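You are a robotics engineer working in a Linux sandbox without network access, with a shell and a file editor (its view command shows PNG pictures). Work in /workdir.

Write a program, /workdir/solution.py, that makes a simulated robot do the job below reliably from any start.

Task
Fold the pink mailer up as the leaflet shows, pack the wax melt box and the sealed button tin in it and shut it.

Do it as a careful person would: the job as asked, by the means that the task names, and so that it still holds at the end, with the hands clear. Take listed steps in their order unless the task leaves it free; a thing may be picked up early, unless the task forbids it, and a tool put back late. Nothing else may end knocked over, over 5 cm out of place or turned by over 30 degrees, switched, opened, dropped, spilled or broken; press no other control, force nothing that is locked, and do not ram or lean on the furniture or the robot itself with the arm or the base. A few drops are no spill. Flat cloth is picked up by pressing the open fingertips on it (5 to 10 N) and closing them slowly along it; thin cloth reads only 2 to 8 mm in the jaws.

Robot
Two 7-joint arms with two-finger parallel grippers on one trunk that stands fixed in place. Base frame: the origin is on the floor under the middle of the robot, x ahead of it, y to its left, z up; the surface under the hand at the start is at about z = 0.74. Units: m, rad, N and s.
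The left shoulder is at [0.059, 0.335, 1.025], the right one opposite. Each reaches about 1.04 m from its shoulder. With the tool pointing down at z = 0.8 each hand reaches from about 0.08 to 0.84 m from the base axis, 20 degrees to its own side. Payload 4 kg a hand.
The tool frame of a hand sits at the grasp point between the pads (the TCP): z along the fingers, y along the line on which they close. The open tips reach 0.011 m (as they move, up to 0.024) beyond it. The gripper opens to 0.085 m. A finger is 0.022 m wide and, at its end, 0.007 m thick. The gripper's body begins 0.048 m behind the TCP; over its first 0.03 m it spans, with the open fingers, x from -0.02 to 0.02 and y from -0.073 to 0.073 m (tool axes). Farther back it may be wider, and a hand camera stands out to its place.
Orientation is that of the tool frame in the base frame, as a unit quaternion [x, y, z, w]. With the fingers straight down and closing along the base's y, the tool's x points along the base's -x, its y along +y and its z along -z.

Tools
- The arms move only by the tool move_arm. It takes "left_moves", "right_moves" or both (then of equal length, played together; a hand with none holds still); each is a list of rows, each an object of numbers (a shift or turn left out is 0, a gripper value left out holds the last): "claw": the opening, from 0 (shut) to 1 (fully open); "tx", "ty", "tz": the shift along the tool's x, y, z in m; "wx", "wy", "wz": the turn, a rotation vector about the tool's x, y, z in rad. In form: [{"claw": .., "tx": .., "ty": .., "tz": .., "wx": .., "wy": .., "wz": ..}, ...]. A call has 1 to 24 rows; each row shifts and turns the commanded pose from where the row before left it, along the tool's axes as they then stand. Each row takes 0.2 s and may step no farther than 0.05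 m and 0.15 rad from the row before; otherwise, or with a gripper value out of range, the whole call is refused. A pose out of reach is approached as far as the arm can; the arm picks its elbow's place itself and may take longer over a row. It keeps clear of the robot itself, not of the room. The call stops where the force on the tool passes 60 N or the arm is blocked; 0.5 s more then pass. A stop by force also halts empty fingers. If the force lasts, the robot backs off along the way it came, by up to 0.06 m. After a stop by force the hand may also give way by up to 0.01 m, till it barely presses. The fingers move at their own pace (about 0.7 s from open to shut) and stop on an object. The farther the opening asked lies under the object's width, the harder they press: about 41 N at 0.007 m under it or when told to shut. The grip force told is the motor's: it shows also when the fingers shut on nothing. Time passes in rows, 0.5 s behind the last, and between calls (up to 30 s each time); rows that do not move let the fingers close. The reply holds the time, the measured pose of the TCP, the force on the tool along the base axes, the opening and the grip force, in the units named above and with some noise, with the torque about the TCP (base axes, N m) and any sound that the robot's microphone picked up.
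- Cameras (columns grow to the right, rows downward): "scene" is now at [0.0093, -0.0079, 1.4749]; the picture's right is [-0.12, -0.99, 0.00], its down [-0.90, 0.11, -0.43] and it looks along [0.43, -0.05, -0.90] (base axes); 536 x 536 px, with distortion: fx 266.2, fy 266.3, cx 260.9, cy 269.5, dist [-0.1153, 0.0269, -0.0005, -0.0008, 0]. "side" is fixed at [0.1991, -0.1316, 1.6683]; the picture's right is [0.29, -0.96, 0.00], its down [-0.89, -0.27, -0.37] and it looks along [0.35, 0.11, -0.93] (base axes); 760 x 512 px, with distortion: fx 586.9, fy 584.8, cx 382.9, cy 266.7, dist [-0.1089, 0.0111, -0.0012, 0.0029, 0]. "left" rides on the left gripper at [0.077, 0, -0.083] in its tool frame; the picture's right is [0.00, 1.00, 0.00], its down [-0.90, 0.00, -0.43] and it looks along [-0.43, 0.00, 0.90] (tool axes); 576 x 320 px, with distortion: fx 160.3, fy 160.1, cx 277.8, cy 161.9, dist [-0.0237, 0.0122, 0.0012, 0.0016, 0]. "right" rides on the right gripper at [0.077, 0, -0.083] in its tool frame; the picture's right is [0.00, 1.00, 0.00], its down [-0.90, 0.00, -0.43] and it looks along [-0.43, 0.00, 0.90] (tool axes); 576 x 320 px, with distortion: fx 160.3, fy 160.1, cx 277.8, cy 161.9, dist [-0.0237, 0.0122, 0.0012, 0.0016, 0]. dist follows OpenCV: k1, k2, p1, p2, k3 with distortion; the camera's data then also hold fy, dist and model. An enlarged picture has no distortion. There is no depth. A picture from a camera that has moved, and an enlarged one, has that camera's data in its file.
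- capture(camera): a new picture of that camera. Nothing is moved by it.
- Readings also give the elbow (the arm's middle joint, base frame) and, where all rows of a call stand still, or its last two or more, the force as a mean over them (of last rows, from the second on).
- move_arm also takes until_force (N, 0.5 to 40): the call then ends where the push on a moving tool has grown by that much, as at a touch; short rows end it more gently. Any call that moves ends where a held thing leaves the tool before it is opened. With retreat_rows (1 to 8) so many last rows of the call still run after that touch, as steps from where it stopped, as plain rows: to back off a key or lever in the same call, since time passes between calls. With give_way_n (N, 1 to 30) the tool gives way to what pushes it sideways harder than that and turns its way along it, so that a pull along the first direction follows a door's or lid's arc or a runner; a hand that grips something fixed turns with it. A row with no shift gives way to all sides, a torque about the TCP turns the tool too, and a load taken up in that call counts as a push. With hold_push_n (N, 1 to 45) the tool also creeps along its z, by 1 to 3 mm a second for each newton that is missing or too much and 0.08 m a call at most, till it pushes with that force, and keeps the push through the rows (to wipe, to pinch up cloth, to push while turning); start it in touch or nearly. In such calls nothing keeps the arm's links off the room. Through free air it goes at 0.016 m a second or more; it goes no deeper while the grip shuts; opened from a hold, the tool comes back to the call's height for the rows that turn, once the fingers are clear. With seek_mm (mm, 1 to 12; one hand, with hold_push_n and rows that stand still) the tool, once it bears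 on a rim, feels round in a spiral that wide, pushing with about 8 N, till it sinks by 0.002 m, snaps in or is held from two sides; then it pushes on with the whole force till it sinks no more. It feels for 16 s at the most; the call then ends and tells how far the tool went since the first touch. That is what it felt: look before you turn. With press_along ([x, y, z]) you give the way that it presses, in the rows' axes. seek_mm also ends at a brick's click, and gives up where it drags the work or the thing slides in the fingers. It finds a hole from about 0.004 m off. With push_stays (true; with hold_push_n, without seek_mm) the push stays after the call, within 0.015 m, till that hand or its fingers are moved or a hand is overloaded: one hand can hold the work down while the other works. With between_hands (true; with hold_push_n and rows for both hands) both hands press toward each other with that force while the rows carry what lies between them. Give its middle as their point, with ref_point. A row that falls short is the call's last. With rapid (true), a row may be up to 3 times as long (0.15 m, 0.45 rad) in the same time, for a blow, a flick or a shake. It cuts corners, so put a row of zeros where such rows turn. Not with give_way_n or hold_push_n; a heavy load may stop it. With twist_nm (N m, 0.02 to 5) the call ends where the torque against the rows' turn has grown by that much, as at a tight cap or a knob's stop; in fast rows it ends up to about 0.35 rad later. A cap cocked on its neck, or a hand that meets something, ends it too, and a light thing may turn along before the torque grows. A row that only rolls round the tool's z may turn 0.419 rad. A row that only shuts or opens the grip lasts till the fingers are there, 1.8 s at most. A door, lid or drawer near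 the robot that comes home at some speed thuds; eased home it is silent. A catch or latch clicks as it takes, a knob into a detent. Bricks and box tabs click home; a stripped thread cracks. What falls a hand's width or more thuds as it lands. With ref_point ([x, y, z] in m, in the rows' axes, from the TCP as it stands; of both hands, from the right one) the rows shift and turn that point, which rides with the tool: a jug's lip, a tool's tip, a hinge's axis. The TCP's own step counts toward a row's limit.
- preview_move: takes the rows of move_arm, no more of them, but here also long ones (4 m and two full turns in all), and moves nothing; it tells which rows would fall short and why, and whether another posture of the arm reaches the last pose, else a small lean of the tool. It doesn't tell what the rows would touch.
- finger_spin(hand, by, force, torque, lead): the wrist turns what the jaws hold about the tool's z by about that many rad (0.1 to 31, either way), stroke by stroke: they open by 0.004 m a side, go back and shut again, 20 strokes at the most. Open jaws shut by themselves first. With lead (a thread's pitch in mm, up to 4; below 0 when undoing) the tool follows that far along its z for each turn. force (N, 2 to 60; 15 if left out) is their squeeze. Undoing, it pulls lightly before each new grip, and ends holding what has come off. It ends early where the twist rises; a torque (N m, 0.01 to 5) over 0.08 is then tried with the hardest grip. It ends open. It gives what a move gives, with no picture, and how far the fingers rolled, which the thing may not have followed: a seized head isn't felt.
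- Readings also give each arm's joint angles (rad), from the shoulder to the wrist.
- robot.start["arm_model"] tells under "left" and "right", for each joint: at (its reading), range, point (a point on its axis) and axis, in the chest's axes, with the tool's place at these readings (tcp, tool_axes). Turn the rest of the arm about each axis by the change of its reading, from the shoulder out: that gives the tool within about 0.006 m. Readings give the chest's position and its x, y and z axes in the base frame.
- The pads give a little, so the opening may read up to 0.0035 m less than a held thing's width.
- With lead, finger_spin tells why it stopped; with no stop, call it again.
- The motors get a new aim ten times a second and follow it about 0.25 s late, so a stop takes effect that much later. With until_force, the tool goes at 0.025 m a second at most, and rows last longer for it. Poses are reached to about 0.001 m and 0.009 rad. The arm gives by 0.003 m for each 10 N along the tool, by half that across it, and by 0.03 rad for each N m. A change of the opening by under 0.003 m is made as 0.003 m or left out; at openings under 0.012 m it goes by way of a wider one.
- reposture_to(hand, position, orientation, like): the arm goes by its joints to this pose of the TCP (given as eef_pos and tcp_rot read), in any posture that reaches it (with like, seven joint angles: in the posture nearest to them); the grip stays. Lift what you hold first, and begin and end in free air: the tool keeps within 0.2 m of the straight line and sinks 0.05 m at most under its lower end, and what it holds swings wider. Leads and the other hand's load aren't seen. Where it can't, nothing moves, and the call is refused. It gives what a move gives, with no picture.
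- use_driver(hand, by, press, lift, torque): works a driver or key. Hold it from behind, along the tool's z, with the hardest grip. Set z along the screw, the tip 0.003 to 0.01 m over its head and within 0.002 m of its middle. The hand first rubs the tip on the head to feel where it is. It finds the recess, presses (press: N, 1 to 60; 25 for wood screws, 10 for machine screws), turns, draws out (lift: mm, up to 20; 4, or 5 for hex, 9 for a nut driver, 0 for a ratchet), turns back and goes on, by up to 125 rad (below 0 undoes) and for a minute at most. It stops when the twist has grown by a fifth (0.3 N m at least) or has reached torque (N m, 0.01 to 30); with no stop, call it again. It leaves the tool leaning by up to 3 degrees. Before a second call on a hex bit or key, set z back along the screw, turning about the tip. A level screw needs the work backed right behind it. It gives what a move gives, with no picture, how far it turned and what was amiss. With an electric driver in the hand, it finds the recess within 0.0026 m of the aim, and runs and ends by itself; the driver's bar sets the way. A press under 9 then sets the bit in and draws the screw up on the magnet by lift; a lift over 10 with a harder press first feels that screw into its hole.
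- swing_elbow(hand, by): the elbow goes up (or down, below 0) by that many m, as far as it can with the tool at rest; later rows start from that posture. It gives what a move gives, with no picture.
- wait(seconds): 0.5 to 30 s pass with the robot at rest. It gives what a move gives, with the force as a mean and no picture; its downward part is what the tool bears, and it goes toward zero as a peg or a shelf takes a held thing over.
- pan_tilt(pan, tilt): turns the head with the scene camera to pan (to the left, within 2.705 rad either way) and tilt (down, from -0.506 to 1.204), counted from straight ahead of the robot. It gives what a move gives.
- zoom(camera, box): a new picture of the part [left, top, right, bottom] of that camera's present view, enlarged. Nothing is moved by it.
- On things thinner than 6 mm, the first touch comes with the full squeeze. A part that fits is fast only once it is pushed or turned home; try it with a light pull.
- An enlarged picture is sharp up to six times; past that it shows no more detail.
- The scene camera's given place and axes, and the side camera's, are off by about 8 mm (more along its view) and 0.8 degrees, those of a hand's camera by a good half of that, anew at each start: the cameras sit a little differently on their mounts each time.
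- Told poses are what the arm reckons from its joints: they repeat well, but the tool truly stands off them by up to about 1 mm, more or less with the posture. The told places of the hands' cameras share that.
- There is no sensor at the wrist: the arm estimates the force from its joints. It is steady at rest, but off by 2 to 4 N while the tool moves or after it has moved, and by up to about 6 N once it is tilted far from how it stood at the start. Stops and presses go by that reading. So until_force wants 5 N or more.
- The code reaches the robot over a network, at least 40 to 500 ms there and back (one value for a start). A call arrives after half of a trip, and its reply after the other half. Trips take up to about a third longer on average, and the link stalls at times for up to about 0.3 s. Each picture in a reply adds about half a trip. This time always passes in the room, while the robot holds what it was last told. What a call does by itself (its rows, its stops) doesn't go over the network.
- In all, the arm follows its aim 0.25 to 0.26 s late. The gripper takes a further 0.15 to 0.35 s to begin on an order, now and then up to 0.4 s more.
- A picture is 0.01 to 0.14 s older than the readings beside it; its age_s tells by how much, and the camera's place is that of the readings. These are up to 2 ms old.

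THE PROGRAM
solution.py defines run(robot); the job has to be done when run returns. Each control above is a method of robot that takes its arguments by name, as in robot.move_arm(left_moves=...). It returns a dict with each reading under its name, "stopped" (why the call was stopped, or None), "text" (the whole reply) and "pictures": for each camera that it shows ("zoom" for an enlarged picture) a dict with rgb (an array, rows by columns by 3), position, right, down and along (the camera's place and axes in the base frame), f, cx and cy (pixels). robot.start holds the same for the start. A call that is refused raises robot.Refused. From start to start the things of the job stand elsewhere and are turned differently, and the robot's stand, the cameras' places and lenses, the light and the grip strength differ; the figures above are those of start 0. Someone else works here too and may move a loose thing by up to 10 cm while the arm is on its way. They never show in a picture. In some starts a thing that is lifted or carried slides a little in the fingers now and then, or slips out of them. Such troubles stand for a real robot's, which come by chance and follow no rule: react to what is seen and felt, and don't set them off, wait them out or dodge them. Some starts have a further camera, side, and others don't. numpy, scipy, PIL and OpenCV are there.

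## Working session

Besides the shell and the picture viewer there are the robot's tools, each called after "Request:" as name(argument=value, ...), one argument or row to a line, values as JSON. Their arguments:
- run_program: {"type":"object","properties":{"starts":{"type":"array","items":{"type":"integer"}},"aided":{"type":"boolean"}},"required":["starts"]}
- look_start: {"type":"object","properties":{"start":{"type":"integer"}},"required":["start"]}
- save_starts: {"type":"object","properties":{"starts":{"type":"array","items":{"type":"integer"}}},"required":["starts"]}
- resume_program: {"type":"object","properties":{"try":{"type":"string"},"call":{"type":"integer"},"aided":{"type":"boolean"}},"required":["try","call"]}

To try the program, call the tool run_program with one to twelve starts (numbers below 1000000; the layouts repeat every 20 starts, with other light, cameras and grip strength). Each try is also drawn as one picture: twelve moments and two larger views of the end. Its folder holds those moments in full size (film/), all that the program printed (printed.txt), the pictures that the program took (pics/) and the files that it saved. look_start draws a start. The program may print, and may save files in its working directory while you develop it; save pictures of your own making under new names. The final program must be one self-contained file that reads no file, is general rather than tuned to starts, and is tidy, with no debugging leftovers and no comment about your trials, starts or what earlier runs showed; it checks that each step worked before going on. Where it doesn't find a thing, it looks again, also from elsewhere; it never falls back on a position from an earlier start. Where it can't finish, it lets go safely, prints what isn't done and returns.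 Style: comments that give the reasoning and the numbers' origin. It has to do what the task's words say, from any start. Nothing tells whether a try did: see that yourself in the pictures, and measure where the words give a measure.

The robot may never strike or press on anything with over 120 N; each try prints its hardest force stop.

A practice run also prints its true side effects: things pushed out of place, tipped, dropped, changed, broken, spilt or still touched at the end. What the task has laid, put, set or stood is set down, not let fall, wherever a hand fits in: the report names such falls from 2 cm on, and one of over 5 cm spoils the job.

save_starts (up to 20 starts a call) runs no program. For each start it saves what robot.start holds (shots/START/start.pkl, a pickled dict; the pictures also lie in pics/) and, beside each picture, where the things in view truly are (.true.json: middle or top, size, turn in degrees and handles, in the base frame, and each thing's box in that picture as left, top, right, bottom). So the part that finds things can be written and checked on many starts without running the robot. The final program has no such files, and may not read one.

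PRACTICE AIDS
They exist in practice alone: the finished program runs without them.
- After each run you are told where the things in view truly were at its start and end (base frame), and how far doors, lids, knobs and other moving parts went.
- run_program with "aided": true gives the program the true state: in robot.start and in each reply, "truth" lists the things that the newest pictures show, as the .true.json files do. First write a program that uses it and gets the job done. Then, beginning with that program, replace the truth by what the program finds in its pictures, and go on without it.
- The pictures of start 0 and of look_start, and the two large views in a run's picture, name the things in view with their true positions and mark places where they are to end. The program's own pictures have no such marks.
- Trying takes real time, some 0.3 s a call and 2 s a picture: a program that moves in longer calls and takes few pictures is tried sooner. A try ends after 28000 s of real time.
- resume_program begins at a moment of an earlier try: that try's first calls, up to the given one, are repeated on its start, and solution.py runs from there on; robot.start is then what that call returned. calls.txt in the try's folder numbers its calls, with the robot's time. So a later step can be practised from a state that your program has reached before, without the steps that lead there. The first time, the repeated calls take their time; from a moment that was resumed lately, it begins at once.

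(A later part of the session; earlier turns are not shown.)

```bash
cd /workdir; cat src/d_job.py
```

```text
# ---------------------------------------------------------------- the job

BENCH = np.array([455., 0, -90])  # where both arms keep clear of their joints' ends at every fold
CENTROID = np.array([0, 60., 0])  # of the flat blank
READY = tips([250, -40, 150], down(-90))  # beside the mailer, clear of its raised lid and wings
AWAY = tips([380, -70, 270], down(-120))  # from BENCH: out of the head camera's way
# Joint angles at AWAY, from the arm's model. An elbow that starts high swings inward, and winds the arm up, when
# the hand comes near the robot; one that starts far out sinks to the table when the hand is turned level.
ELBOW_HIGH = [-1.25, .45, -1.53, 1.8, .45, 1.36, 2.23]
ELBOW_HALF = [-1.19, .73, -1.81, 1.8, .7, 1.56, 1.9]
ELBOW_OUT = [-1.0, 1.05, -2.1, 1.8, .9, 1.88, 1.56]
# The holding hand pinches the front wall beside its thumb notch and leans out of the other's way.
HOLD = pose([30, FRONT, 52], down(0, 25))
GRASP_HEIGHT = 4.5  # of the tips, when they take an item
CARRY_HEIGHT = 36  # of the tips: the item just clears the other item and the rack
EDGEWISE = down(90, 90)  # fingers level, from the right, to pinch a panel of the flat blank by its faces


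def lid_frame(lid, flap=0):
    """Carries a point of the flat lid, or flap, to where it stands with the back wall upright."""
    return panel_frames({'back': 90, 'lid': lid, 'flap': flap})['flap']


def between(start, end, share):
    """The frame part way between two places, turning about the blank's centroid."""
    first, last = (np.r_[apply(frame(place), CENTROID)[:2], place[2]] for place in (start, end))
    return frame(first + share * (last - first)) @ shift(*-CENTROID)


def place_of(matrix):
    return np.array([*matrix[:2, 3], wrap(np.degrees(np.arctan2(matrix[1, 0], matrix[0, 0])), -270)])


def gap(points, others):
    return np.linalg.norm(points[:, None, :2] - others[None, :, :2], axis=2).min()


class Job:
    def __init__(self, robot):
        self.robot, self.arms = robot, Arms(robot)
        self.errors = {camera: np.zeros(6) for camera in ('scene', 'left', 'right')}
        self.wax, self.tin = Item('wax melt box', 'purple', 36, 78), Item('button tin', 'teal', 48, 48)
        self.folds, self.room, self.bench = {}, None, BENCH
        self.holder = None  # the hand that pinches the front wall
        self.carried = None  # the hand that carries an item
        self.clicks_before = {}  # the count of clicks when a side wall was first tried
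        self.set_place(BENCH)

    def set_place(self, place):
        self.place = np.array(place, float)
        self.arms.frame = frame(place)

    def local(self, points):
        """Points on the table, from the base frame into the mailer's."""
        return apply(inv(self.arms.frame), at_height(np.atleast_2d(points)[:, :2], TABLE))

    def in_room(self, matrix, place=BENCH):
        """A pose laid out for a mailer at that place, wherever the mailer is now."""
        return inv(self.arms.frame) @ frame(place) @ matrix

    def move(self, side, path, grip=None, **options):
        """Move one hand along a path written for the right hand."""
        path = [mirror(matrix, side) for matrix in (path if isinstance(path, list) else [path])]
        return self.arms.go({side: path}, grip=None if grip is None else {side: grip}, **options)

    def retire(self, *sides, elbow=ELBOW_HALF):
        """Take hands aside and give their arms a known posture, as the arms drift from it along every path."""
        aside = {side: frame(BENCH) @ mirror(AWAY, side) for side in sides}
        paths = {side: inv(self.arms.frame) @ pose(target[:3, 3], self.arms.command[side][:3, :3])
                 for side, target in aside.items() if np.abs(target - self.arms.command[side]).max() > 5}
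        if paths:
            with suppress(OutOfReach):
                self.arms.go(paths)
        for side, target in aside.items():
            self.arms.reposture(side, target, elbow)

    # ---- looking

    def scene_view(self, box=None):
        """An enlarged part of the head camera's picture; by default the part round the mailer."""
        if box is None:
            corners = apply(self.arms.frame, [(x, y, 0) for x in (-280, 280) for y in (-160, 330)])
            pixels = self.whole_scene.project(corners)
            box = np.clip([*pixels.min(0), *pixels.max(0)], 0, self.whole_scene.red.shape[0])
        reading = self.robot.zoom(camera='scene', box=[int(value) for value in box])
        return View(reading['pictures']['zoom'], self.errors['scene'], self.arms.limbs())

    def hand_view(self, side):
        picture = self.robot.capture(camera=HAND[side])['pictures'][HAND[side]]
        return View(picture, self.errors[HAND[side]], self.arms.limbs())

    def measure(self, hands=(), **ranges):
        """Measure the mailer's place and the creases named, each within its range. True if it has been moved."""
        views = [self.scene_view()] + [self.hand_view(side) for side in hands]
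        start = self.place
        if not self.holder:
            # Anyone may have pushed it by up to 100 mm since the last look. The first crease is tried at several
            # angles, or one that is not as expected would pass for such a push.
            guesses = [self.folds] + [{**self.folds, name: angle} for name, limits in list(ranges.items())[:1]
                                      for angle in np.linspace(*limits, 5)]
            found = [(search_mailer(views[0], start, folds, 120, 32)[0], folds) for folds in guesses]
            moved = max(found, key=lambda model: views[0].agreement(*model))
            if views[0].agreement(*moved) > max(views[0].agreement(start, folds) for folds in guesses) + 1500:
                start = moved[0]
        for _ in range(min(2, len(ranges))):
            for name, (low, high) in ranges.items():
                self.folds[name] = scan_fold(views, start, self.folds, name, np.arange(low, high + 1, 4.))
        place, self.folds, support = fit_mailer(views, start, self.folds, list(ranges))
        if support < 40:  # edge points lie 5 mm apart
            raise Failed('the mailer is not to be seen where it was')
        self.folds.update({name: np.clip(self.folds[name], *limits) for name, limits in ranges.items()})
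        distance = gap(place[None], self.place[None]) + 3 * abs(wrap(place[2] - self.place[2]))
        self.set_place(place)
        return distance > 15

    def survey(self):
        """Find the blank, calibrate the cameras on it, find the items and map the table."""
        for side in HAND:
            self.arms.reposture(side, frame(BENCH) @ mirror(AWAY, side), ELBOW_HALF)
        for error in self.errors.values():
            error[:] = 0
        self.robot.pan_tilt(pan=0, tilt=1.1)
        self.whole_scene = View(self.robot.capture(camera='scene')['pictures']['scene'], self.errors['scene'])
        self.set_place(self.find_blank())
        # The cameras sit a few mm off their given places. One blank seen from all round tells how far.
        views = [self.scene_view()]
        over_blank = (*apply(self.arms.frame, CENTROID)[:2] - (60, 0), -90)
        for side in HAND:
            for point, azimuth in (([170, 20, 150], -90), ([-50, 20, 170], 180), ([120, 110, 130], 90)):
                view_pose = self.in_room(mirror(tips(point, down(azimuth)), side), over_blank)
                self.arms.go({side: view_pose}, grip={side: 0}, dwell=2)
                views.append(self.hand_view(side))
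            self.retire(*HAND)
        views.append(self.scene_view())
        place = fit_mailer(views[:1], self.place, {})[0]
        for _ in range(2):
            place, _, support = fit_mailer(views[:-1], place, {}, errors=list(self.errors.values()))
        # The last picture tells whether it has lain still. In full view, it gives some 300 edge points.
        last_place, _, last_support = fit_mailer(views[-1:], place, {})
        if support < 500 or last_support < 120 or np.abs(last_place - place).max() > 3:
            raise Failed('the pictures of the blank do not agree')
        self.set_place(place)
        view = self.find_items(self.wax, self.tin)
        self.room = Room(view, np.vstack([apply(self.arms.frame, panel_points({}))[:, :2],
                                          *(item.footprint(item.place) for item in (self.wax, self.tin))]))
        # Folded, the mailer and the hands behind it take the room of this strip.
        self.bench = self.room.nearest_free(BENCH, at_height([(x, 205) for x in range(-120, 121, 20)]
                                                             + [(x, 0) for x in (-235, 235)], 0))

    def find_blank(self):
        """Look for the flat blank with the head camera and, failing that, with each hand's from high above."""
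        for side in (None, *HAND):
            view = self.whole_scene
            if side:
                self.arms.go({side: self.in_room(mirror(tips([40, -20, 330], down(-90)), side))}, grip={side: 0})
                view = self.hand_view(side)
                self.retire(side)
            # Points half way in on their panels stay on the card, although the camera is not yet calibrated.
            place, score = search_mailer(view, BENCH, {}, 260, 180, inset=.5)
            if score > .6:  # four fifths of them lie on card
                return place_of(frame(search_mailer(view, place, {}, 20, 8)[0]))
        raise Failed('no flat pink blank is to be seen')

    def find_items(self, *items):
        """Look over the whole table for the items; returns the head camera's view of it."""
        self.retire(*HAND)
        view = self.scene_view([95, 105, 435, 385])
        for item in items:
            place = item.find(view, (560, 0), 540)
            # Failing that, the hands' cameras look: first where it last was, then all round and into the box.
            spots = [(LEFT, 260, 100), (RIGHT, 260, 100), (RIGHT, 0, 0), (LEFT, 280, -70), (RIGHT, 280, -70)]
            if item.place is not None:
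                x, y, _ = apply(inv(frame(BENCH)), (*item.place[:2], TABLE))
                spots.sort(key=lambda spot: np.hypot(spot[0] * spot[1] - x, spot[2] - y))
            while place is None and spots:
                place = self.look_closer(item, *spots.pop(0))
            if place is None:
                raise Failed(f'the {item.name} is nowhere to be seen')
            item.place = place
        return view

    def look_closer(self, item, side, x, y):
        """Look for an item with that hand's camera from above a spot."""
        anchor = self.place if 'back' in self.folds else BENCH
        self.arms.go({side: [self.in_room(mirror(tips(point, down(-110)), side), anchor)
                             for point in ([260, -30, 200], [x, y, 150])]}, grip={side: 70})
        place = item.find(self.hand_view(side), apply(frame(anchor), (side * x, y + 30, 0)), 260)
        self.arms.go({side: self.in_room(mirror(tips([260, -30, 200], down(-110)), side), anchor)})
        self.retire(*HAND)
        return place

    # ---- carrying the items

    def grasps(self, item, side, place):
        """The azimuths, in the mailer's frame, with which that hand can take the item at that place, best first."""
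        # The wrist's range, for the right hand in the base frame, turns with the arm about its shoulder.
        bearing = np.degrees(np.arctan2(side * place[1] + 335, place[0] - 59))
        last = 162 + bearing
        if item.is_round:
            azimuths = np.arange(last - 12, last - 200, -30)
        else:
            azimuths = wrap(side * place[2], last - 180, 180) - np.array([0, 180])
        return list(side * azimuths[azimuths > last - 250] - self.place[2])

    def free_grasp(self, item, side, box_place=None):
        """An azimuth with which the hand comes down on the item clear of the raised mailer; None if there is none."""
        raised = panel_points(self.folds)
        raised = apply(frame(self.place if box_place is None else box_place), raised[raised[:, 2] > 20])
        for azimuth in self.grasps(item, side, item.place):
            x, y, _ = apply(inv(frame((*item.place[:2], azimuth + self.place[2]))), raised).T
            # The hand seen from above, with 10 mm to spare: body and open jaws, and its camera.
            if not np.any((np.abs(x) < 55) & (np.abs(y) < 85) | (x > 0) & (x < 108) & (np.abs(y) < 58)):
                return azimuth
        return None

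    def round_the_lid(self, side, point, azimuth, z, opening):
        """Poses that lead from beside the mailer to a point near it, round its lid and wings."""
        if 'back' not in self.folds:
            return [tips([*point[:2], z], down(azimuth), opening)]
        wide = side * max(side * point[0], 255)
        return [tips([side * 255, -10, z], down(-90), opening), tips([wide, point[1], z], down(azimuth), opening),
                tips([*point[:2], z], down(azimuth), opening)]

    def pick(self, item, side):
        """Take an item off the table; returns the azimuth of the grasp."""
        def over(z):
            return tips([*self.local(item.place)[0, :2], z], down(azimuth), item.width)

        def still_there():
            seen = item.find(self.hand_view(side), item.place, 170)
            if seen is None:
                return True  # glare can hide it from this camera; the touch and the jaws' opening will tell
            moved, item.place = gap(seen[None], item.place[None]), seen
            return moved < 12

        azimuth = self.free_grasp(item, side)
        if azimuth is None:
            raise Failed(f'the {item.name} lies too near the mailer')
        self.arms.go({side: self.round_the_lid(side, self.local(item.place)[0], azimuth, 130, item.width)},
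                     grip={side: item.width + 30})
        for z in (45, None):
            if not still_there():
                raise Failed(f'the {item.name} has been moved')
            if not item.is_round:
                azimuth += wrap(item.place[2] - self.place[2] - azimuth, -90, 180)
            self.arms.go({side: over(z or 28)})
        # Deep, for a sure hold, yet above the card, should the item lie beside the blank.
        if self.arms.go({side: over(GRASP_HEIGHT)}, touch=12):
            raise Failed(f'the fingers came down on something at the {item.name}')
        self.arms.grip(side, item.width - 5)  # about 15 N: firm, and no harm to a carton
        if abs(self.arms.opening(side) - item.width + .5) > 2.5:
            raise Failed(f'the fingers did not close on the {item.name}')
        self.carried = side
        return azimuth

    def set_down(self, side, item, point, azimuth, floor=0):
        """Lower the carried item until it stands, and let go."""
        def over(z):
            return tips([*point[:2], floor + GRASP_HEIGHT + z], down(azimuth), item.width)

        self.arms.go({side: over(18)}, carrying=True)
        self.arms.go({side: over(.3)}, touch=8, carrying=True)  # it may have slid down in the fingers
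        self.arms.grip(side, item.width + 7)
< truncated lines 265-579 >
...0, 0, 38])] + lift, -side: [tipped(7), tipped(0)]}, step=20)
        # The jaws open and roll upright astride the wall, which curls the strip over into the box.
        self.arms.go({side: finger(under_strip(64, 36), 44, 6.2)}, grip={side: 44}, dwell=3)
        self.move(side, [jaws(55, 54, x=108), jaws(50, 54)], step=10)
        self.move(side, [jaws(35, 52), jaws(20, 48)], step=10, turn=5)
        self.move(side, [jaws(5, 40), jaws(0, 31)], step=10, turn=5)
        self.move(side, jaws(0, 30, 36), 36, dwell=2)
        for _ in range(4):
            # The tabs scrape over the floor and wedge there unless the strip can rise by 2.5 mm. With the hand
            # leaning inward on the wall's top edge, the inner finger rises by that much as it closes.
            for lean, opening in ((-14, 36), (-14, 29), (-14, 23), (-14, 17), (-7, 12)):
                self.move(side, jaws(lean, 30, opening, 94.7 - 36 * sin(lean)), opening, dwell=2)
            self.move(side, jaws(0, 30, 9.4, 94.7), 7, dwell=3)  # three layers of card are 9.4 mm thick
            self.move(side, jaws(0, 14, 9.4, 94.7), step=3)
            self.move(side, jaws(0, 21, 9.4, 94.7), step=6)
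            if self.arms.clicks >= locked:
                break
            self.arms.grip(side, 24)
        self.arms.grip(side, 30)
        self.arms.back_out(side, 65)
        # A press of about 25 N on the wall's top seats the tabs fully.
        self.move(side, tips([90, 0, 80], down(-90)), 0, dwell=4)
        self.move(side, [tips([90, 0, z], down(-90)) for z in (53, 53, 72)], step=5)
        self.arms.back_out(side, 45)
        self.folds.update({outer: 90, top: 90, inner: 90, f'{HAND[side]} front ear': 90, f'{HAND[side]} back ear': 90})
        self.inspect_side(side, back=(70, 110), **{outer: (2, 94)})
        if self.folds[outer] < 78 or self.arms.clicks < locked:
            raise Failed(f'the {HAND[side]} wall has not locked')

    # ---- packing

    def in_box(self, place):
        """Whether a place is at least 10 mm inside the walls."""
        return np.all(np.abs(self.local(place)[0, :2]) < (76, 42))

    def pack(self, item, x):
        """Put an item on the box's floor at x."""
        self.let_go()
        self.find_items(item)
        self.measure()
        side = RIGHT if self.local(item.place)[0, 0] > 0 else LEFT
        if not self.in_box(item.place):
            self.make_way(item, side)
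            self.bring(item, side, x)
        self.look_in(item, side)
        # The tin, with the open fingers round it, needs the floor from x = -19 on.
        if item is self.wax and self.local(item.footprint(item.place))[:, 0].max() > -19:
            self.push_aside(item, side)
            self.look_in(item, side)
        self.move(side, READY)

    def make_way(self, item, side):
        """If the raised lid is in the way of the hand, slide the box off over the table where it lay flat."""
        if self.free_grasp(item, side) is not None:
            return
        goals = [self.bench + (dx, side * dy, 0) for dy in range(0, 131, 10) for dx in (0, -20, -40)]
        clear = (goal for goal in goals if self.free_grasp(item, side, goal + (6, -6 * side, 0)) is not None)
        self.hold(side)
        self.slide(next(clear, goals[-1]))
        self.let_go()
        self.measure()

    def bring(self, item, side, x):
        """Carry an item from the table into the box."""
        def over(x, y, z):
            return tips([x, y, z], down(-90), item.width)

        azimuth = self.pick(item, side)
        way = self.round_the_lid(side, self.local(item.place)[0], azimuth, CARRY_HEIGHT, item.width)[::-1]
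        # Low all the way, and over the wall with only 10 mm to spare, so that a slip is no long fall.
        way += [over(side * 180, -10, CARRY_HEIGHT), over(side * 150, -10, WALL + 18), over(x, -6, WALL + 18),
                over(x, 0, 55)]
        self.arms.go({side: way}, carrying=True)
        self.set_down(side, item, (x, 0), -90, CARD)
        self.arms.go({side: over(x, 0, 60)})

    def look_in(self, item, side):
        """Check that the item lies in the box, and note where."""
        self.move(side, tips([0, 5, 115], down(-90)), 70)
        self.measure([side])
        place = item.find(self.hand_view(side), self.place, 130, CARD)
        if place is None:
            self.move(side, READY)
            self.find_items(item)
        else:
            item.place = place
        if not self.in_box(item.place):
            raise Failed(f'the {item.name} is not in the box')

    def push_aside(self, item, side):
        """The open hand is too wide to set an item by a wall; closed fingers push it over to make room for the next."""
        x, y, _ = self.local(item.place)[0]

        def finger(x, z):
            return tips([x, np.clip(y, -15, 15), z], down(-90))

        behind = min(50, self.local(item.footprint(item.place))[:, 0].max() + 14)
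        self.arms.go({side: finger(behind, 100)}, grip={side: 0}, dwell=4)
        self.arms.go({side: finger(behind, 30)})
        if not self.arms.go({side: finger(behind, 12)}, touch=8):
            self.arms.go({side: [finger(-18, 12), finger(-8, 12)]}, step=10)
        self.arms.back_out(side, 70)

    # ---- shutting

    def lead_flap(self, *stations):
        """Pinch the tuck flap from the side and lead it along the stations, each the lid's angle and its own."""
        hand = EDGEWISE if sum(stations[0]) < 85 else down(-90, 90)  # the wrist does not roll far enough for both

        def pinch(angles):
            return lid_frame(*angles) @ pose([74, 248, MID], hand)

        approach = [shift(x) @ pinch(stations[0]) for x in (130, 70, 0)]
        self.move(RIGHT, [tips([230, 20, 120], down(180, 40))] + approach, 54)
        self.arms.grip(RIGHT, 0)
        for start, way in zip(stations, np.diff(stations, axis=0)):
            self.check_pinch(RIGHT, 'flap')
            shares = span(0, 1, 8 / np.abs(way).max())
            self.move(RIGHT, [pinch(start + share * way) for share in shares], step=20, dwell=2)
        self.arms.grip(RIGHT, 30)
        self.arms.back_out(RIGHT, 110)
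        self.folds['lid'], self.folds['flap'] = stations[-1]

    def open_lid(self):
        """Make sure that the lid leans back, and bend it back by its flap if it has come forward."""
        self.inspect_side(RIGHT, lid=(-42, 64))
        if self.folds['lid'] > 0:
            self.lead_flap(*((lid, self.folds.get('flap', 0)) for lid in (self.folds['lid'], -50, -15)))
            self.inspect_side(RIGHT, lid=(-42, 64))
        if self.folds['lid'] > 10:  # once it has been almost shut, it stays back by only 5 to 10 degrees
            raise Failed('the lid has not stayed open')

    def flap(self):
        """Crease the tuck flap. That it is still in the jaws at 110 degrees shows that it has been bent."""
        self.begin(RIGHT, ELBOW_HIGH)
        self.slide(self.bench)
        self.open_lid()
        # Its angle can't be seen against the leaflet's pink drawings. The open jaws find it up to 30 degrees
        # off, so any further try aims half way between flat and the 58 degrees that it springs back to.
        start, self.folds['flap'] = self.folds.get('flap', 0), 29
        self.lead_flap(*((self.folds['lid'], flap) for flap in (start, 110, 58)))

    def wings(self):
        """Fold both wings, so that they go down inside the side walls with the lid."""
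        if self.folds['lid'] > 0:  # a wing that did not fold has taken the lid forward with it
            self.begin(RIGHT, ELBOW_HIGH)
            self.open_lid()
        self.wing(RIGHT)
        self.wing(LEFT)

    def wing(self, side):
        """Fold a wing onto the lid between the jaws; it springs back to about a right angle."""
        self.begin(side, ELBOW_HIGH)
        name, lid = f'{HAND[side]} wing', lid_frame(self.folds['lid'])

        def jaws(x, y, before, opening=42):  # the front pad that far before the lid, the wrist well above the table
            return lid @ tips([x, y, MID + before], rot(z=15) @ EDGEWISE, opening, (0, -opening / 2, 0))

        # The push has to be far from the wing's crease and near the lid's, or it is the lid that gives way.
        self.move(side, [jaws(190, 170, -30), jaws(128, 156, -30)], 42)
        self.move(side, [jaws(128, 156, 5), jaws(121, 156, 24), jaws(107, 160, 37), jaws(85, 168, 39),
                         jaws(50, 175, 37)], step=12)
        self.move(side, jaws(48, 175, 5.5, 7), 7, dwell=4)
        self.move(side, jaws(48, 175, 40, 55), 55, dwell=2)
        self.move(side, jaws(190, 175, 40, 55))
        self.folds[name] = 94
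        self.inspect_side(side, lid=(-42, 30), **{name: (0, 100)})
        if self.folds[name] < 65 or self.folds['lid'] > 0:
            raise Failed(f'the {name} has not stayed folded')

    def shut(self):
        """The left hand holds the box down by a wall; the right curls the flap in behind the front wall and presses."""
        if not self.holder and self.is_shut():
            return
        self.retire(LEFT, elbow=ELBOW_HIGH)

        def on_wall(z, x=90.5):  # 4 mm over the wall's top, and so level that the wing passes the tips by 5 mm
            return tips([x, 0, z], down(180, 84), 70, (-11, 0, 0))

        def on_card(lid, flap, radius):
            return apply(lid_frame(lid, flap), [15, FLAP + radius, 0])

        def on_flap(lid, flap, radius, tilt=0):  # the finger nearer the robot on the flap's outer face
            return tips(on_card(lid, flap, radius), rot(x=tilt) @ down(180, 20), 48, (-11, -24, 0))

        def astride(lid, flap, radius):  # and the other finger, 48 mm away, on the lid
            corner = MID * np.tan(np.radians(flap / 2))
            arm = radius + corner
            behind = np.sqrt(48 ** 2 - (arm * sin(flap)) ** 2) - arm * cos(flap) - corner
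            _, y, z = on_card(lid, 0, -behind) - on_card(lid, flap, radius)
            return on_flap(lid, flap, radius, np.degrees(np.arctan2(z, y)))

        def on_lid(lid, behind, tilt=0, dz=0):  # the far finger on the lid, the near one before the flap
            return tips(on_card(lid, 0, -behind) + (0, 0, dz), rot(x=tilt) @ down(180, 20), 48, (-11, 24, 0))

        self.move(LEFT, [on_wall(140, 190), on_wall(90), on_wall(74)], 70)
        self.move(LEFT, on_wall(52), step=5)  # 15 mm under the wall's top: about 30 N
        self.let_go()
        if 0 < self.folds['lid'] < 64:
            # The flap only curls while the lid springs back against the far finger.
            self.retire(RIGHT, elbow=ELBOW_HIGH)
            self.open_lid()
        self.retire(RIGHT, elbow=ELBOW_OUT)
        lid = self.folds['lid']
        curl = ([on_flap(lid, 40, 30)] + [on_flap(*values) for values in np.linspace((lid, 60, 30), (34, 72, 33), 12)]
                + [astride(*values) for values in np.linspace((38, 74, 34), (47, 122, 37), 10)])
        # At 68 degrees the flap's end is 18 mm down behind the front wall. The lid must not rise again from there,
        # so the jaws stay as they are, and the hand slides forward off the flap while it presses on.
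        tuck = [astride(angle, 122, 37) for angle in span(47, 68, 3)]
        close = [on_lid(*values) for values in ((72, 47, 12), (76, 41, 6), (81, 35, 2), (86, 31), (90, 30))]
        path = curl + tuck + close if lid < 64 else close
        self.move(RIGHT, [shift(*way) @ path[0] for way in ((160, -100, 50), (160, 0, 40), (0, 10, 30))], 48)
        self.move(RIGHT, path)
        self.move(RIGHT, on_lid(90, 30, dz=-8), step=4)  # about 10 N
        self.move(RIGHT, [on_lid(90, 30, dz=10), on_lid(90, 30, dz=100)], step=15)
        self.move(LEFT, [on_wall(92), on_wall(172, 190)])
        self.arms.wait(3)
        if not self.is_shut():
            raise Failed('the lid has not stayed shut')

    def is_shut(self):
        """Look at the lid from both sides, from where one that stands ajar shows against the table."""
        self.retire(*HAND)
        self.arms.go({side: mirror(tips([190, 70, 150], down(-90, 50)), side) for side in HAND},
                     grip={side: 0 for side in HAND})
        self.folds.update(lid=90, flap=64)
        self.measure(list(HAND), lid=(-42, 90), flap=(40, 90))
        self.retire(*HAND)
        return self.folds['lid'] > 84 and self.folds['flap'] > 72  # a flap left outside would stand off the wall

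    # ---- the order of things, and what happens when a step fails

    def steps(self):
        """In the leaflet's order."""
        return [('find the mailer and the items', self.survey),
                ('lay the blank out', self.lay_out),
                ('fold the front wall', self.front_wall),
                ('fold the back wall', self.back_wall),
                ('fold the right ears', lambda: self.ears(RIGHT)),
                ('fold the left ears', lambda: self.ears(LEFT)),
                ('lock the left wall', lambda: self.side_wall(LEFT)),
                ('lock the right wall', lambda: self.side_wall(RIGHT)),
                ('pack the wax melt box', lambda: self.pack(self.wax, -20)),
                ('pack the button tin', lambda: self.pack(self.tin, 19)),
                ('crease the flap', self.flap),
                ('fold the wings', self.wings),
                ('shut the lid', self.shut)]

    def withdraw(self):
        """Set down what is carried, open the jaws, and back both hands out the way their fingers point."""
        arms = self.arms
        for side in HAND:
            arms.command[side] = arms.measured(side)
        if self.carried:
            arms.go({self.carried: shift(z=-arms.aim(self.carried)[2, 3]) @ arms.aim(self.carried)}, touch=8)
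        for side in sorted(HAND, key=lambda side: side == self.holder):
            arms.grip(side, min(85, arms.opening(side) + 20))
            if arms.aim(side)[2, 3] < 240:
                with suppress(OutOfReach):
                    arms.back_out(side, 70)
                with suppress(OutOfReach):
                    arms.go({side: shift(z=max(0, 240 - arms.aim(side)[2, 3])) @ arms.aim(side)})
        self.holder = self.carried = None
        self.retire(*HAND)

    def attempt(self, title, step):
        """Try a step up to four times; each begins by looking at how things stand."""
        for _ in range(4):
            try:
                step()
                return True
            except (Failed, self.robot.Refused) as trouble:
                print(f'{title}: {trouble}')
                if isinstance(trouble, Slipped):
                    self.carried = None
            try:
                self.withdraw()
            except (Failed, self.robot.Refused) as trouble:
                print(f'backing off: {trouble}')
        return False


def run(robot):
    job = Job(robot)
    steps = job.steps()
    for index, (title, step) in enumerate(steps):
        if not job.attempt(title, step):
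            print('Not done:', ', '.join(title for title, _ in steps[index:]))
            return
    print('The mailer is folded, packed and shut.')
```

```bash
cd /workdir; sed -n 262,582p src/d_job.py
```

```text
        self.arms.go({side: over(18)}, carrying=True)
        self.arms.go({side: over(.3)}, touch=8, carrying=True)  # it may have slid down in the fingers
        self.arms.grip(side, item.width + 7)
        self.carried = None

    def park(self, item, swept):
        """Set an item aside, clear of the points that the work will sweep over."""
        other = self.tin if item is self.wax else self.wax
        side = RIGHT if item.place[1] < 0 else LEFT
        azimuth = self.pick(item, side)
        x, y = (grid.ravel() for grid in np.meshgrid(np.arange(300, 700, 10), -side * np.arange(100, 400, 10)))
        spots = np.c_[x, y]
        room = np.min([np.linalg.norm(spots[:, None] - swept[:, :2], axis=2).min(1) - item.length / 2 - 30,
                       np.linalg.norm(spots - other.place[:2], axis=1) - 130, self.room.clearance(spots) - 75,
                       x - self.room.front - 60, y - self.room.right - 40], axis=0)
        # Best beside the lid, where a hand can later fetch it past the raised box.
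        spot = spots[(20 * np.maximum(0, -room) + np.linalg.norm(spots - (600, -side * 260), axis=1)).argmin()]
        start, goal = self.local([item.place[:2], spot])
        turned = 150 * side - self.place[2]
        self.arms.go({side: [tips([*start[:2], CARRY_HEIGHT], down(azimuth), item.width),
                             tips([*goal[:2], CARRY_HEIGHT], down(turned), item.width)]}, carrying=True)
        self.set_down(side, item, goal, turned)
        self.arms.back_out(side, 130)
        item.place = np.r_[spot, 0]

    # ---- laying the blank out

    def route(self):
        """Places along which the flat blank can slide to where it is folded: lid away, as near the bench as may be."""
        points = panel_points({}, 25)
        margin = 155  # the finger that lifts the front wall stands on the table before it
        goal = self.room.nearest_free(BENCH - (15, 0, 0), points, margin)
        # Nearer to the robot, the left arm needs the blank a little to the right to bend its elbow enough.
        goal = self.room.nearest_free(goal - (0, .3 * max(0, BENCH[0] - 15 - goal[0]), 0), points, margin)
        shares = span(0, 1, 1 / max(1, abs(goal[2] - self.place[2]) / 8, gap(goal[None], self.place[None]) / 25))
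        straight = [place_of(between(self.place, goal, share)) for share in shares[:-1]]
        return [self.room.nearest_free(place, points) for place in straight] + [goal]

    def lay_out(self):
        """Clear the items out of the way and slide the blank square in front of the robot."""
        self.find_items(self.wax, self.tin)
        self.measure()
        for _ in range(12):  # the wrists follow a turn of about 50 degrees, so it may take several drags
            route = self.route()
            side_lanes = [(x, y, 0) for x in range(-280, 281, 20) for y in (-45, 0, 45)]
            swept = np.vstack([apply(frame(place), panel_points({}, 20)) for place in route]
                              + [apply(between(route[-1], self.bench, share), side_lanes) for share in (0, .5, 1)])
            in_the_way = [item for item in (self.wax, self.tin) if gap(item.footprint(item.place), swept) < 16]
            if in_the_way:
                self.retire(*HAND)
                self.park(in_the_way[0], swept)
                self.find_items(self.wax, self.tin)
            elif np.all(np.abs(route[-1] - self.place) < (9, 12, 3)):
                return
            else:
                self.drag([place for place in route if abs(place[2] - self.place[2]) <= 48])
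        raise Failed('the blank does not follow the fingers')

    def drag(self, route):
        """Slide the blank along the places with a fingertip of each hand pressed on it."""
        start, half_way = self.place, place_of(between(self.place, route[-1], .5))
        spots = panel_points({}, 12, .55)
        nearest = np.minimum(*(apply(frame(place), spots)[:, 0] for place in (start, route[-1])))
        on_table = nearest > self.room.front + 30
        x, y, _ = apply(frame(half_way), spots).T
        # Far apart and on a line through the centroid, the two fingers steer it best.
        away = np.abs(x - apply(frame(half_way), CENTROID)[0])
        spot = {side: spots[(-side * y - .4 * away + 1000 * on_table).argmax()] for side in HAND}

        def finger(side, z):
            return tips([*spot[side][:2], z], down(180 - 45 * side - half_way[2]))

        self.arms.go({side: [finger(side, 150), finger(side, 60)] for side in HAND}, grip={side: 0 for side in HAND})
        if not self.measure():
            self.arms.go({side: finger(side, 9) for side in HAND})
            self.arms.go({side: finger(side, -1) for side in HAND}, step=5)  # the arms give: about 7 N each
            motions = [self.in_room(np.eye(4), place) for place in route]
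            self.arms.go({side: [motion @ finger(side, -1) for motion in motions] for side in HAND}, step=12, turn=5)
            self.set_place(route[-1])
        self.arms.go({side: shift(z=140) @ self.arms.aim(side) for side in HAND})
        self.measure()

    # ---- holding the mailer by its front wall

    def check_pinch(self, side, what):
        if not 1.5 < self.arms.opening(side) < 7:  # a load pries the jaws open by up to 3 mm
            raise Failed(f'the {HAND[side]} hand does not hold the {what}')

    def hold(self, side):
        """Have that hand pinch the front wall and keep it upright."""
        if self.holder == side:
            return self.check_pinch(side, 'front wall')
        self.retire(side)
        if self.holder:
            self.move(side, [pose([150, FRONT, 170], down(0, 40)), HOLD @ shift(z=-60), HOLD], 50)
            self.arms.grip(side, 0)
            self.check_pinch(side, 'front wall')
            self.let_go()
            self.holder = side
            return None
        for _ in range(3):
            # A wall that has sprung back is taken as it leans, then set upright.
            leaning = about(rot(x=.7 * (90 - self.folds['front'])), [0, FRONT, MID]) @ HOLD
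            self.move(side, leaning @ shift(z=-90), 50)
            if not self.measure([side]):
                break
        self.move(side, [leaning @ shift(z=-45), leaning])
        self.arms.grip(side, 0)
        self.holder = side
        self.check_pinch(side, 'front wall')
        self.move(side, HOLD)
        self.folds['front'] = 90
        return None

    def let_go(self):
        """Release the front wall."""
        if self.holder:
            side, self.holder = self.holder, None
            self.arms.grip(side, 50)
            self.arms.back_out(side, 60)
            self.move(side, pose([170, FRONT, 180], down(0, 30)))
            self.retire(side)

    def begin(self, side, elbow=ELBOW_HALF):
        """Free that hand for a fold while the other holds the mailer."""
        self.hold(-side)
        self.retire(side, elbow=elbow)

    def slide(self, goal):
        """Slide the held mailer over the table."""
        self.arms.go({self.holder: self.in_room(mirror(HOLD, self.holder), goal)}, step=20, turn=4)
        self.set_place(goal)

    # ---- folding
    # Creases spring back by almost half of the angle that they were bent to, so each is bent well beyond its place.

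    def front_wall(self):
        """The left hand holds the floor down; a right fingertip lifts the wall's edge and bends it over."""
        x, spread = 30, rot(x=-20) @ down(90)

        def rim(angle, inward=0):
            return np.array([x, FRONT - (WALL - inward) * cos(angle), MID + (WALL - inward) * sin(angle)])

        def on_edge(angle, inward, dz=0):
            return tips(rim(angle, inward) + (0, -6.5, dz - 2.2), down(180))

        def under_rim(angle):
            return tips(rim(angle), down(-90), offset=(-11, 0, -14))

        def on_face(angle, radius=53):
            point = [x, FRONT - radius * cos(angle) - MID * sin(angle), MID + radius * sin(angle) - MID * cos(angle)]
            return tips(point, rot(x=np.interp(angle, [90, 140], [0, 15])) @ down(-90), offset=(-11, 0, 0))

        def on_floor(z, y=12):
            return tips([-10, y, z], spread, 85)

        self.retire(*HAND, elbow=ELBOW_OUT)
        self.arms.go({LEFT: [tips([-10, 12, 200], down(0), 85), on_floor(100)],
                      RIGHT: shift(100, -30) @ on_edge(0, -6, 200)}, grip={LEFT: 85, RIGHT: 0})
        if self.measure([LEFT, RIGHT], front=(0, 88)):
            raise Failed('the blank has been moved')
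        flat = self.folds['front'] < 25
        self.move(RIGHT, on_edge(0, -6, 50))
        self.arms.go({LEFT: on_floor(9)})
        # The arms give by 1 mm for 1.9 N: this presses with some 35 N, and the second move trims it to that.
        self.arms.go({LEFT: shift(-2) @ on_floor(-16, 5)}, step=6)
        self.arms.go({LEFT: shift(*.55 * (self.arms.force(LEFT) - (0, 4, 35))) @ self.arms.aim(LEFT)}, step=8)
        for push in (12, 14, 16, 18) if flat else ():
            # Pushed end on with some 12 N, the card's edge sticks to the finger and rides up with it.
            self.move(RIGHT, on_edge(0, -6, 10))
            self.move(RIGHT, on_edge(0, -6, -1.5), step=6)
            idle = self.arms.force(RIGHT)[1]
            self.move(RIGHT, on_edge(0, 7, -1), step=4)
            inward = 7 + np.clip(.6 * (push + self.arms.force(RIGHT)[1] - idle), 0, 8)
            self.move(RIGHT, [on_edge(0, inward, -1)] * 3 + [on_edge(angle, inward) for angle in span(0, 60, 3)])
            if idle - self.arms.force(RIGHT)[1] > 5:  # the wall still bears on the finger
                break
            self.move(RIGHT, on_edge(0, -6, 50))
        # The wall has sprung back to about 30 degrees: now the finger fits under it and can bend it over.
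        self.move(RIGHT, [tips([x, -128, 52], down(180)), tips([x, -128, 52], down(-90)),
                          tips([x, -128, 22], down(-90)), under_rim(35)])
        self.move(RIGHT, [under_rim(angle) for angle in span(35, 80, 15)])
        self.move(RIGHT, [on_face(angle) for angle in (90, *span(90, 140, 8))], step=10, dwell=8)
        self.move(RIGHT, [on_face(100), shift(0, -50, 20) @ on_face(90), shift(100, -50, 150) @ on_face(90)], step=25)
        self.arms.go({LEFT: [on_floor(9), on_floor(120)]}, step=20)
        self.folds['front'] = 76
        self.move(RIGHT, READY)
        self.measure([LEFT], front=(0, 100))
        if self.folds['front'] < 50:
            raise Failed('the front wall has not stayed up')

    def back_wall(self):
        """Tip the blank by its front wall until the right hand can pinch the lid, and swing the lid over."""
        self.begin(RIGHT, ELBOW_HIGH)
        begin = max(0, self.folds.get('back', 0))
        self.folds.setdefault('lid', 0)

        def carried(angle):
            # Once the lid has risen clear of the leaflet, the hands take the mailer on to the bench.
            tip = about(rot(y=-np.interp(angle, [0, 48], [18, 0])), [-110, 0, 0])
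            share = np.interp(angle, [max(48, begin), max(96, begin + 30)], [0, 1])
            return inv(self.arms.frame) @ between(self.place, self.bench, share) @ tip

        def holder(angle):
            # The front wall is rolled out of the lid's way toward the end.
            return about(rot(x=np.interp(angle, [0, 48, 90, 150], [8, 0, 0, 25])), [0, FRONT, MID]) @ mirror(HOLD, LEFT)

        def on_lid(angle, lid):
            return panel_frames({'back': angle, 'lid': lid})['lid'] @ pose([104, 172, MID], EDGEWISE)

        grasp = carried(begin) @ on_lid(begin, self.folds['lid'])
        self.move(RIGHT, [tips([250, 50, 220], down(180)), tips([250, 130, 200], down(90, 30)),
                          grasp @ shift(z=-75)], 50)
        self.arms.go({LEFT: carried(begin) @ holder(begin)}, turn=4)
        self.move(RIGHT, grasp, step=20)
        self.arms.grip(RIGHT, 0)
        self.check_pinch(RIGHT, 'lid')
        # The lid is bent back on the way, so that it passes over the front wall and later stays open.
        angles = span(begin, 150, 8)
        lids = np.interp(angles, [max(56, begin), 150], [self.folds['lid'], -50])
        self.arms.go({LEFT: [carried(angle) @ holder(angle) for angle in angles],
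                      RIGHT: [carried(angle) @ on_lid(angle, lid) for angle, lid in zip(angles, lids)]}, step=20)
        self.set_place(self.bench)
        # These are the angles that the creases spring back to; the table has bent the ears outward.
        self.folds.update({'back': 86, 'lid': -27, 'left back ear': -36, 'right back ear': -36})
        self.check_pinch(RIGHT, 'lid')
        for depth in (8, 14, 20):  # press the crease on, with 25 to 40 N
            self.move(RIGHT, shift(0, -.3 * depth, -.95 * depth) @ on_lid(150, -50), step=4)
            if self.arms.force(RIGHT)[2] > 40:
                break
        self.arms.wait(10)  # a crease that is held takes a little more set
        self.move(RIGHT, on_lid(150, -50))
        self.arms.grip(RIGHT, 25)
        shares = span(0, 1, 1 / 6)
        self.arms.go({LEFT: [holder(150 - 60 * share) for share in shares],
                      RIGHT: [on_lid(150 - 56 * share, -50 + 25 * share) for share in shares]})
        self.arms.grip(RIGHT, 55)
        self.arms.back_out(RIGHT, 80)
        self.inspect_side(RIGHT, back=(0, 110))
        if self.folds['back'] < 72:
            raise Failed('the back wall has not stayed up')

    def inspect_side(self, side, **ranges):
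        """Measure from above that side of the box, where its walls and ears show against the table."""
        if self.holder:
            self.check_pinch(self.holder, 'front wall')
        self.move(side, [tips([230, 20, 120], down(180, 40)), tips([160, 0, 75], down(180, 40))], 0)
        self.measure([side], **ranges)

    def ears(self, side):
        """Sweep both ears of one side in with the closed fingertips, almost flat onto their walls.

        That leaves them at about 87 degrees. At under 80 their lower edges jam the side wall as it rises.
        """
        self.begin(side)
        back, front = (f'{HAND[side]} {end} ear' for end in ('back', 'front'))

        def at(x, y, z=15, yaw=0):
            return tips([x, y, z], rot(z=yaw) @ down(-90, 50))

        self.move(side, at(204, 50, 90), 0)
        if self.folds.get(back, 0) < 55:
            self.move(side, [at(204, 103, 90), at(174, 103, 25), at(112, 103)])
            self.move(side, [at(116, 82), at(124, 64), at(126, 52)], step=12)
        self.move(side, [at(116, 36), at(104, 24), at(92, 21, yaw=-10), at(74, 24, yaw=-15), at(50, 36, yaw=-15)],
                  step=12, dwell=2)
        self.move(side, [at(79, 15, yaw=-10), at(124, 10, 20)])
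        if self.folds.get(front, 0) < 55:
            self.move(side, [at(174, 0, 30), at(174, -76, 25), at(126, -76)])
            self.move(side, at(126, -52), step=12)
        self.move(side, [at(116, -36), at(104, -24), at(95, -21.6), at(70, -23, yaw=6), at(51, -33, yaw=12)],
                  step=12, dwell=2)
        self.move(side, [at(75, -20, yaw=5), at(124, -15, 20), at(194, 0, 75)])
        self.folds.update({back: 87, front: 87})
        self.inspect_side(side, back=(60, 110), **{back: (-40, 120), front: (-40, 120)})
        if min(self.folds[back], self.folds[front]) < 55:
            raise Failed('an ear has not stayed in')

    def nudge(self, side):
        """Hold the back wall upright for a while: a side wall does not lock while it leans out by over 10 degrees."""
        def at(x, y, z=36):
            return tips([x, y, z], down(180, 75))

        self.move(side, [at(190, 95, 72), at(70, 95)], 0)
        self.move(side, at(70, 61), step=10)
        self.arms.wait(30)
        self.move(side, [at(70, 85), at(190, 85, 72)])

    def side_wall(self, side):
        """Lift a side strip, roll it over the ears between the jaws and press its tabs into the floor."""
        outer, top, inner = (f'{HAND[side]} {part}' for part in ('outer', 'top', 'inner'))
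        locked = self.clicks_before.setdefault(side, self.arms.clicks) + 2  # each tab clicks once, in whichever try
        if self.folds.get(outer, 90) < 25:
            self.ears(side)  # a wall that was tried and did not rise has been jammed by an ear
        self.begin(side)
        if side == LEFT:
            self.nudge(side)

        def tipped(angle):
            return mirror(about(rot(y=-angle), [-100, 0, 0]) @ mirror(HOLD, LEFT), side)

        def finger(point, opening=0, edge=0):  # the upper finger's pad, or its outer edge, at a point
            return mirror(tips(point, down(-90, 55), opening, (0, opening / 2 + edge, 0)), side)

        def under_strip(angle, radius):
            # Lifted near its end, the strip bends at all three creases in these proportions.
            frames = panel_frames({'right outer': angle, 'right top': .34 * angle, 'right inner': .26 * angle})
            return apply(frames['right inner'], (165 + radius, 0, 0))

        def jaws(lean, z, opening=44, x=95.5):  # the outer finger's pad at x
            return tips([x, 0, z], down(-90, lean), opening, (0, -opening / 2, 0))

        # The holding hand tips the mailer, so that the fingers get under the strip.
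        self.arms.go({side: finger([280, 0, 60])}, grip={side: 0})
        self.arms.go({side: finger([260, 0, 28]), -side: tipped(14)})
        self.arms.go({side: finger([198, 0, 24])})
        lift = [finger(under_strip(angle, 42), edge=6.2) for angle in range(24, 65, 8)]
        self.arms.go({side: [finger([200, 0, 38])] + lift, -side: [tipped(7), tipped(0)]}, step=20)
        # The jaws open and roll upright astride the wall, which curls the strip over into the box.
        self.arms.go({side: finger(under_strip(64, 36), 44, 6.2)}, grip={side: 44}, dwell=3)
        self.move(side, [jaws(55, 54, x=108), jaws(50, 54)], step=10)
```

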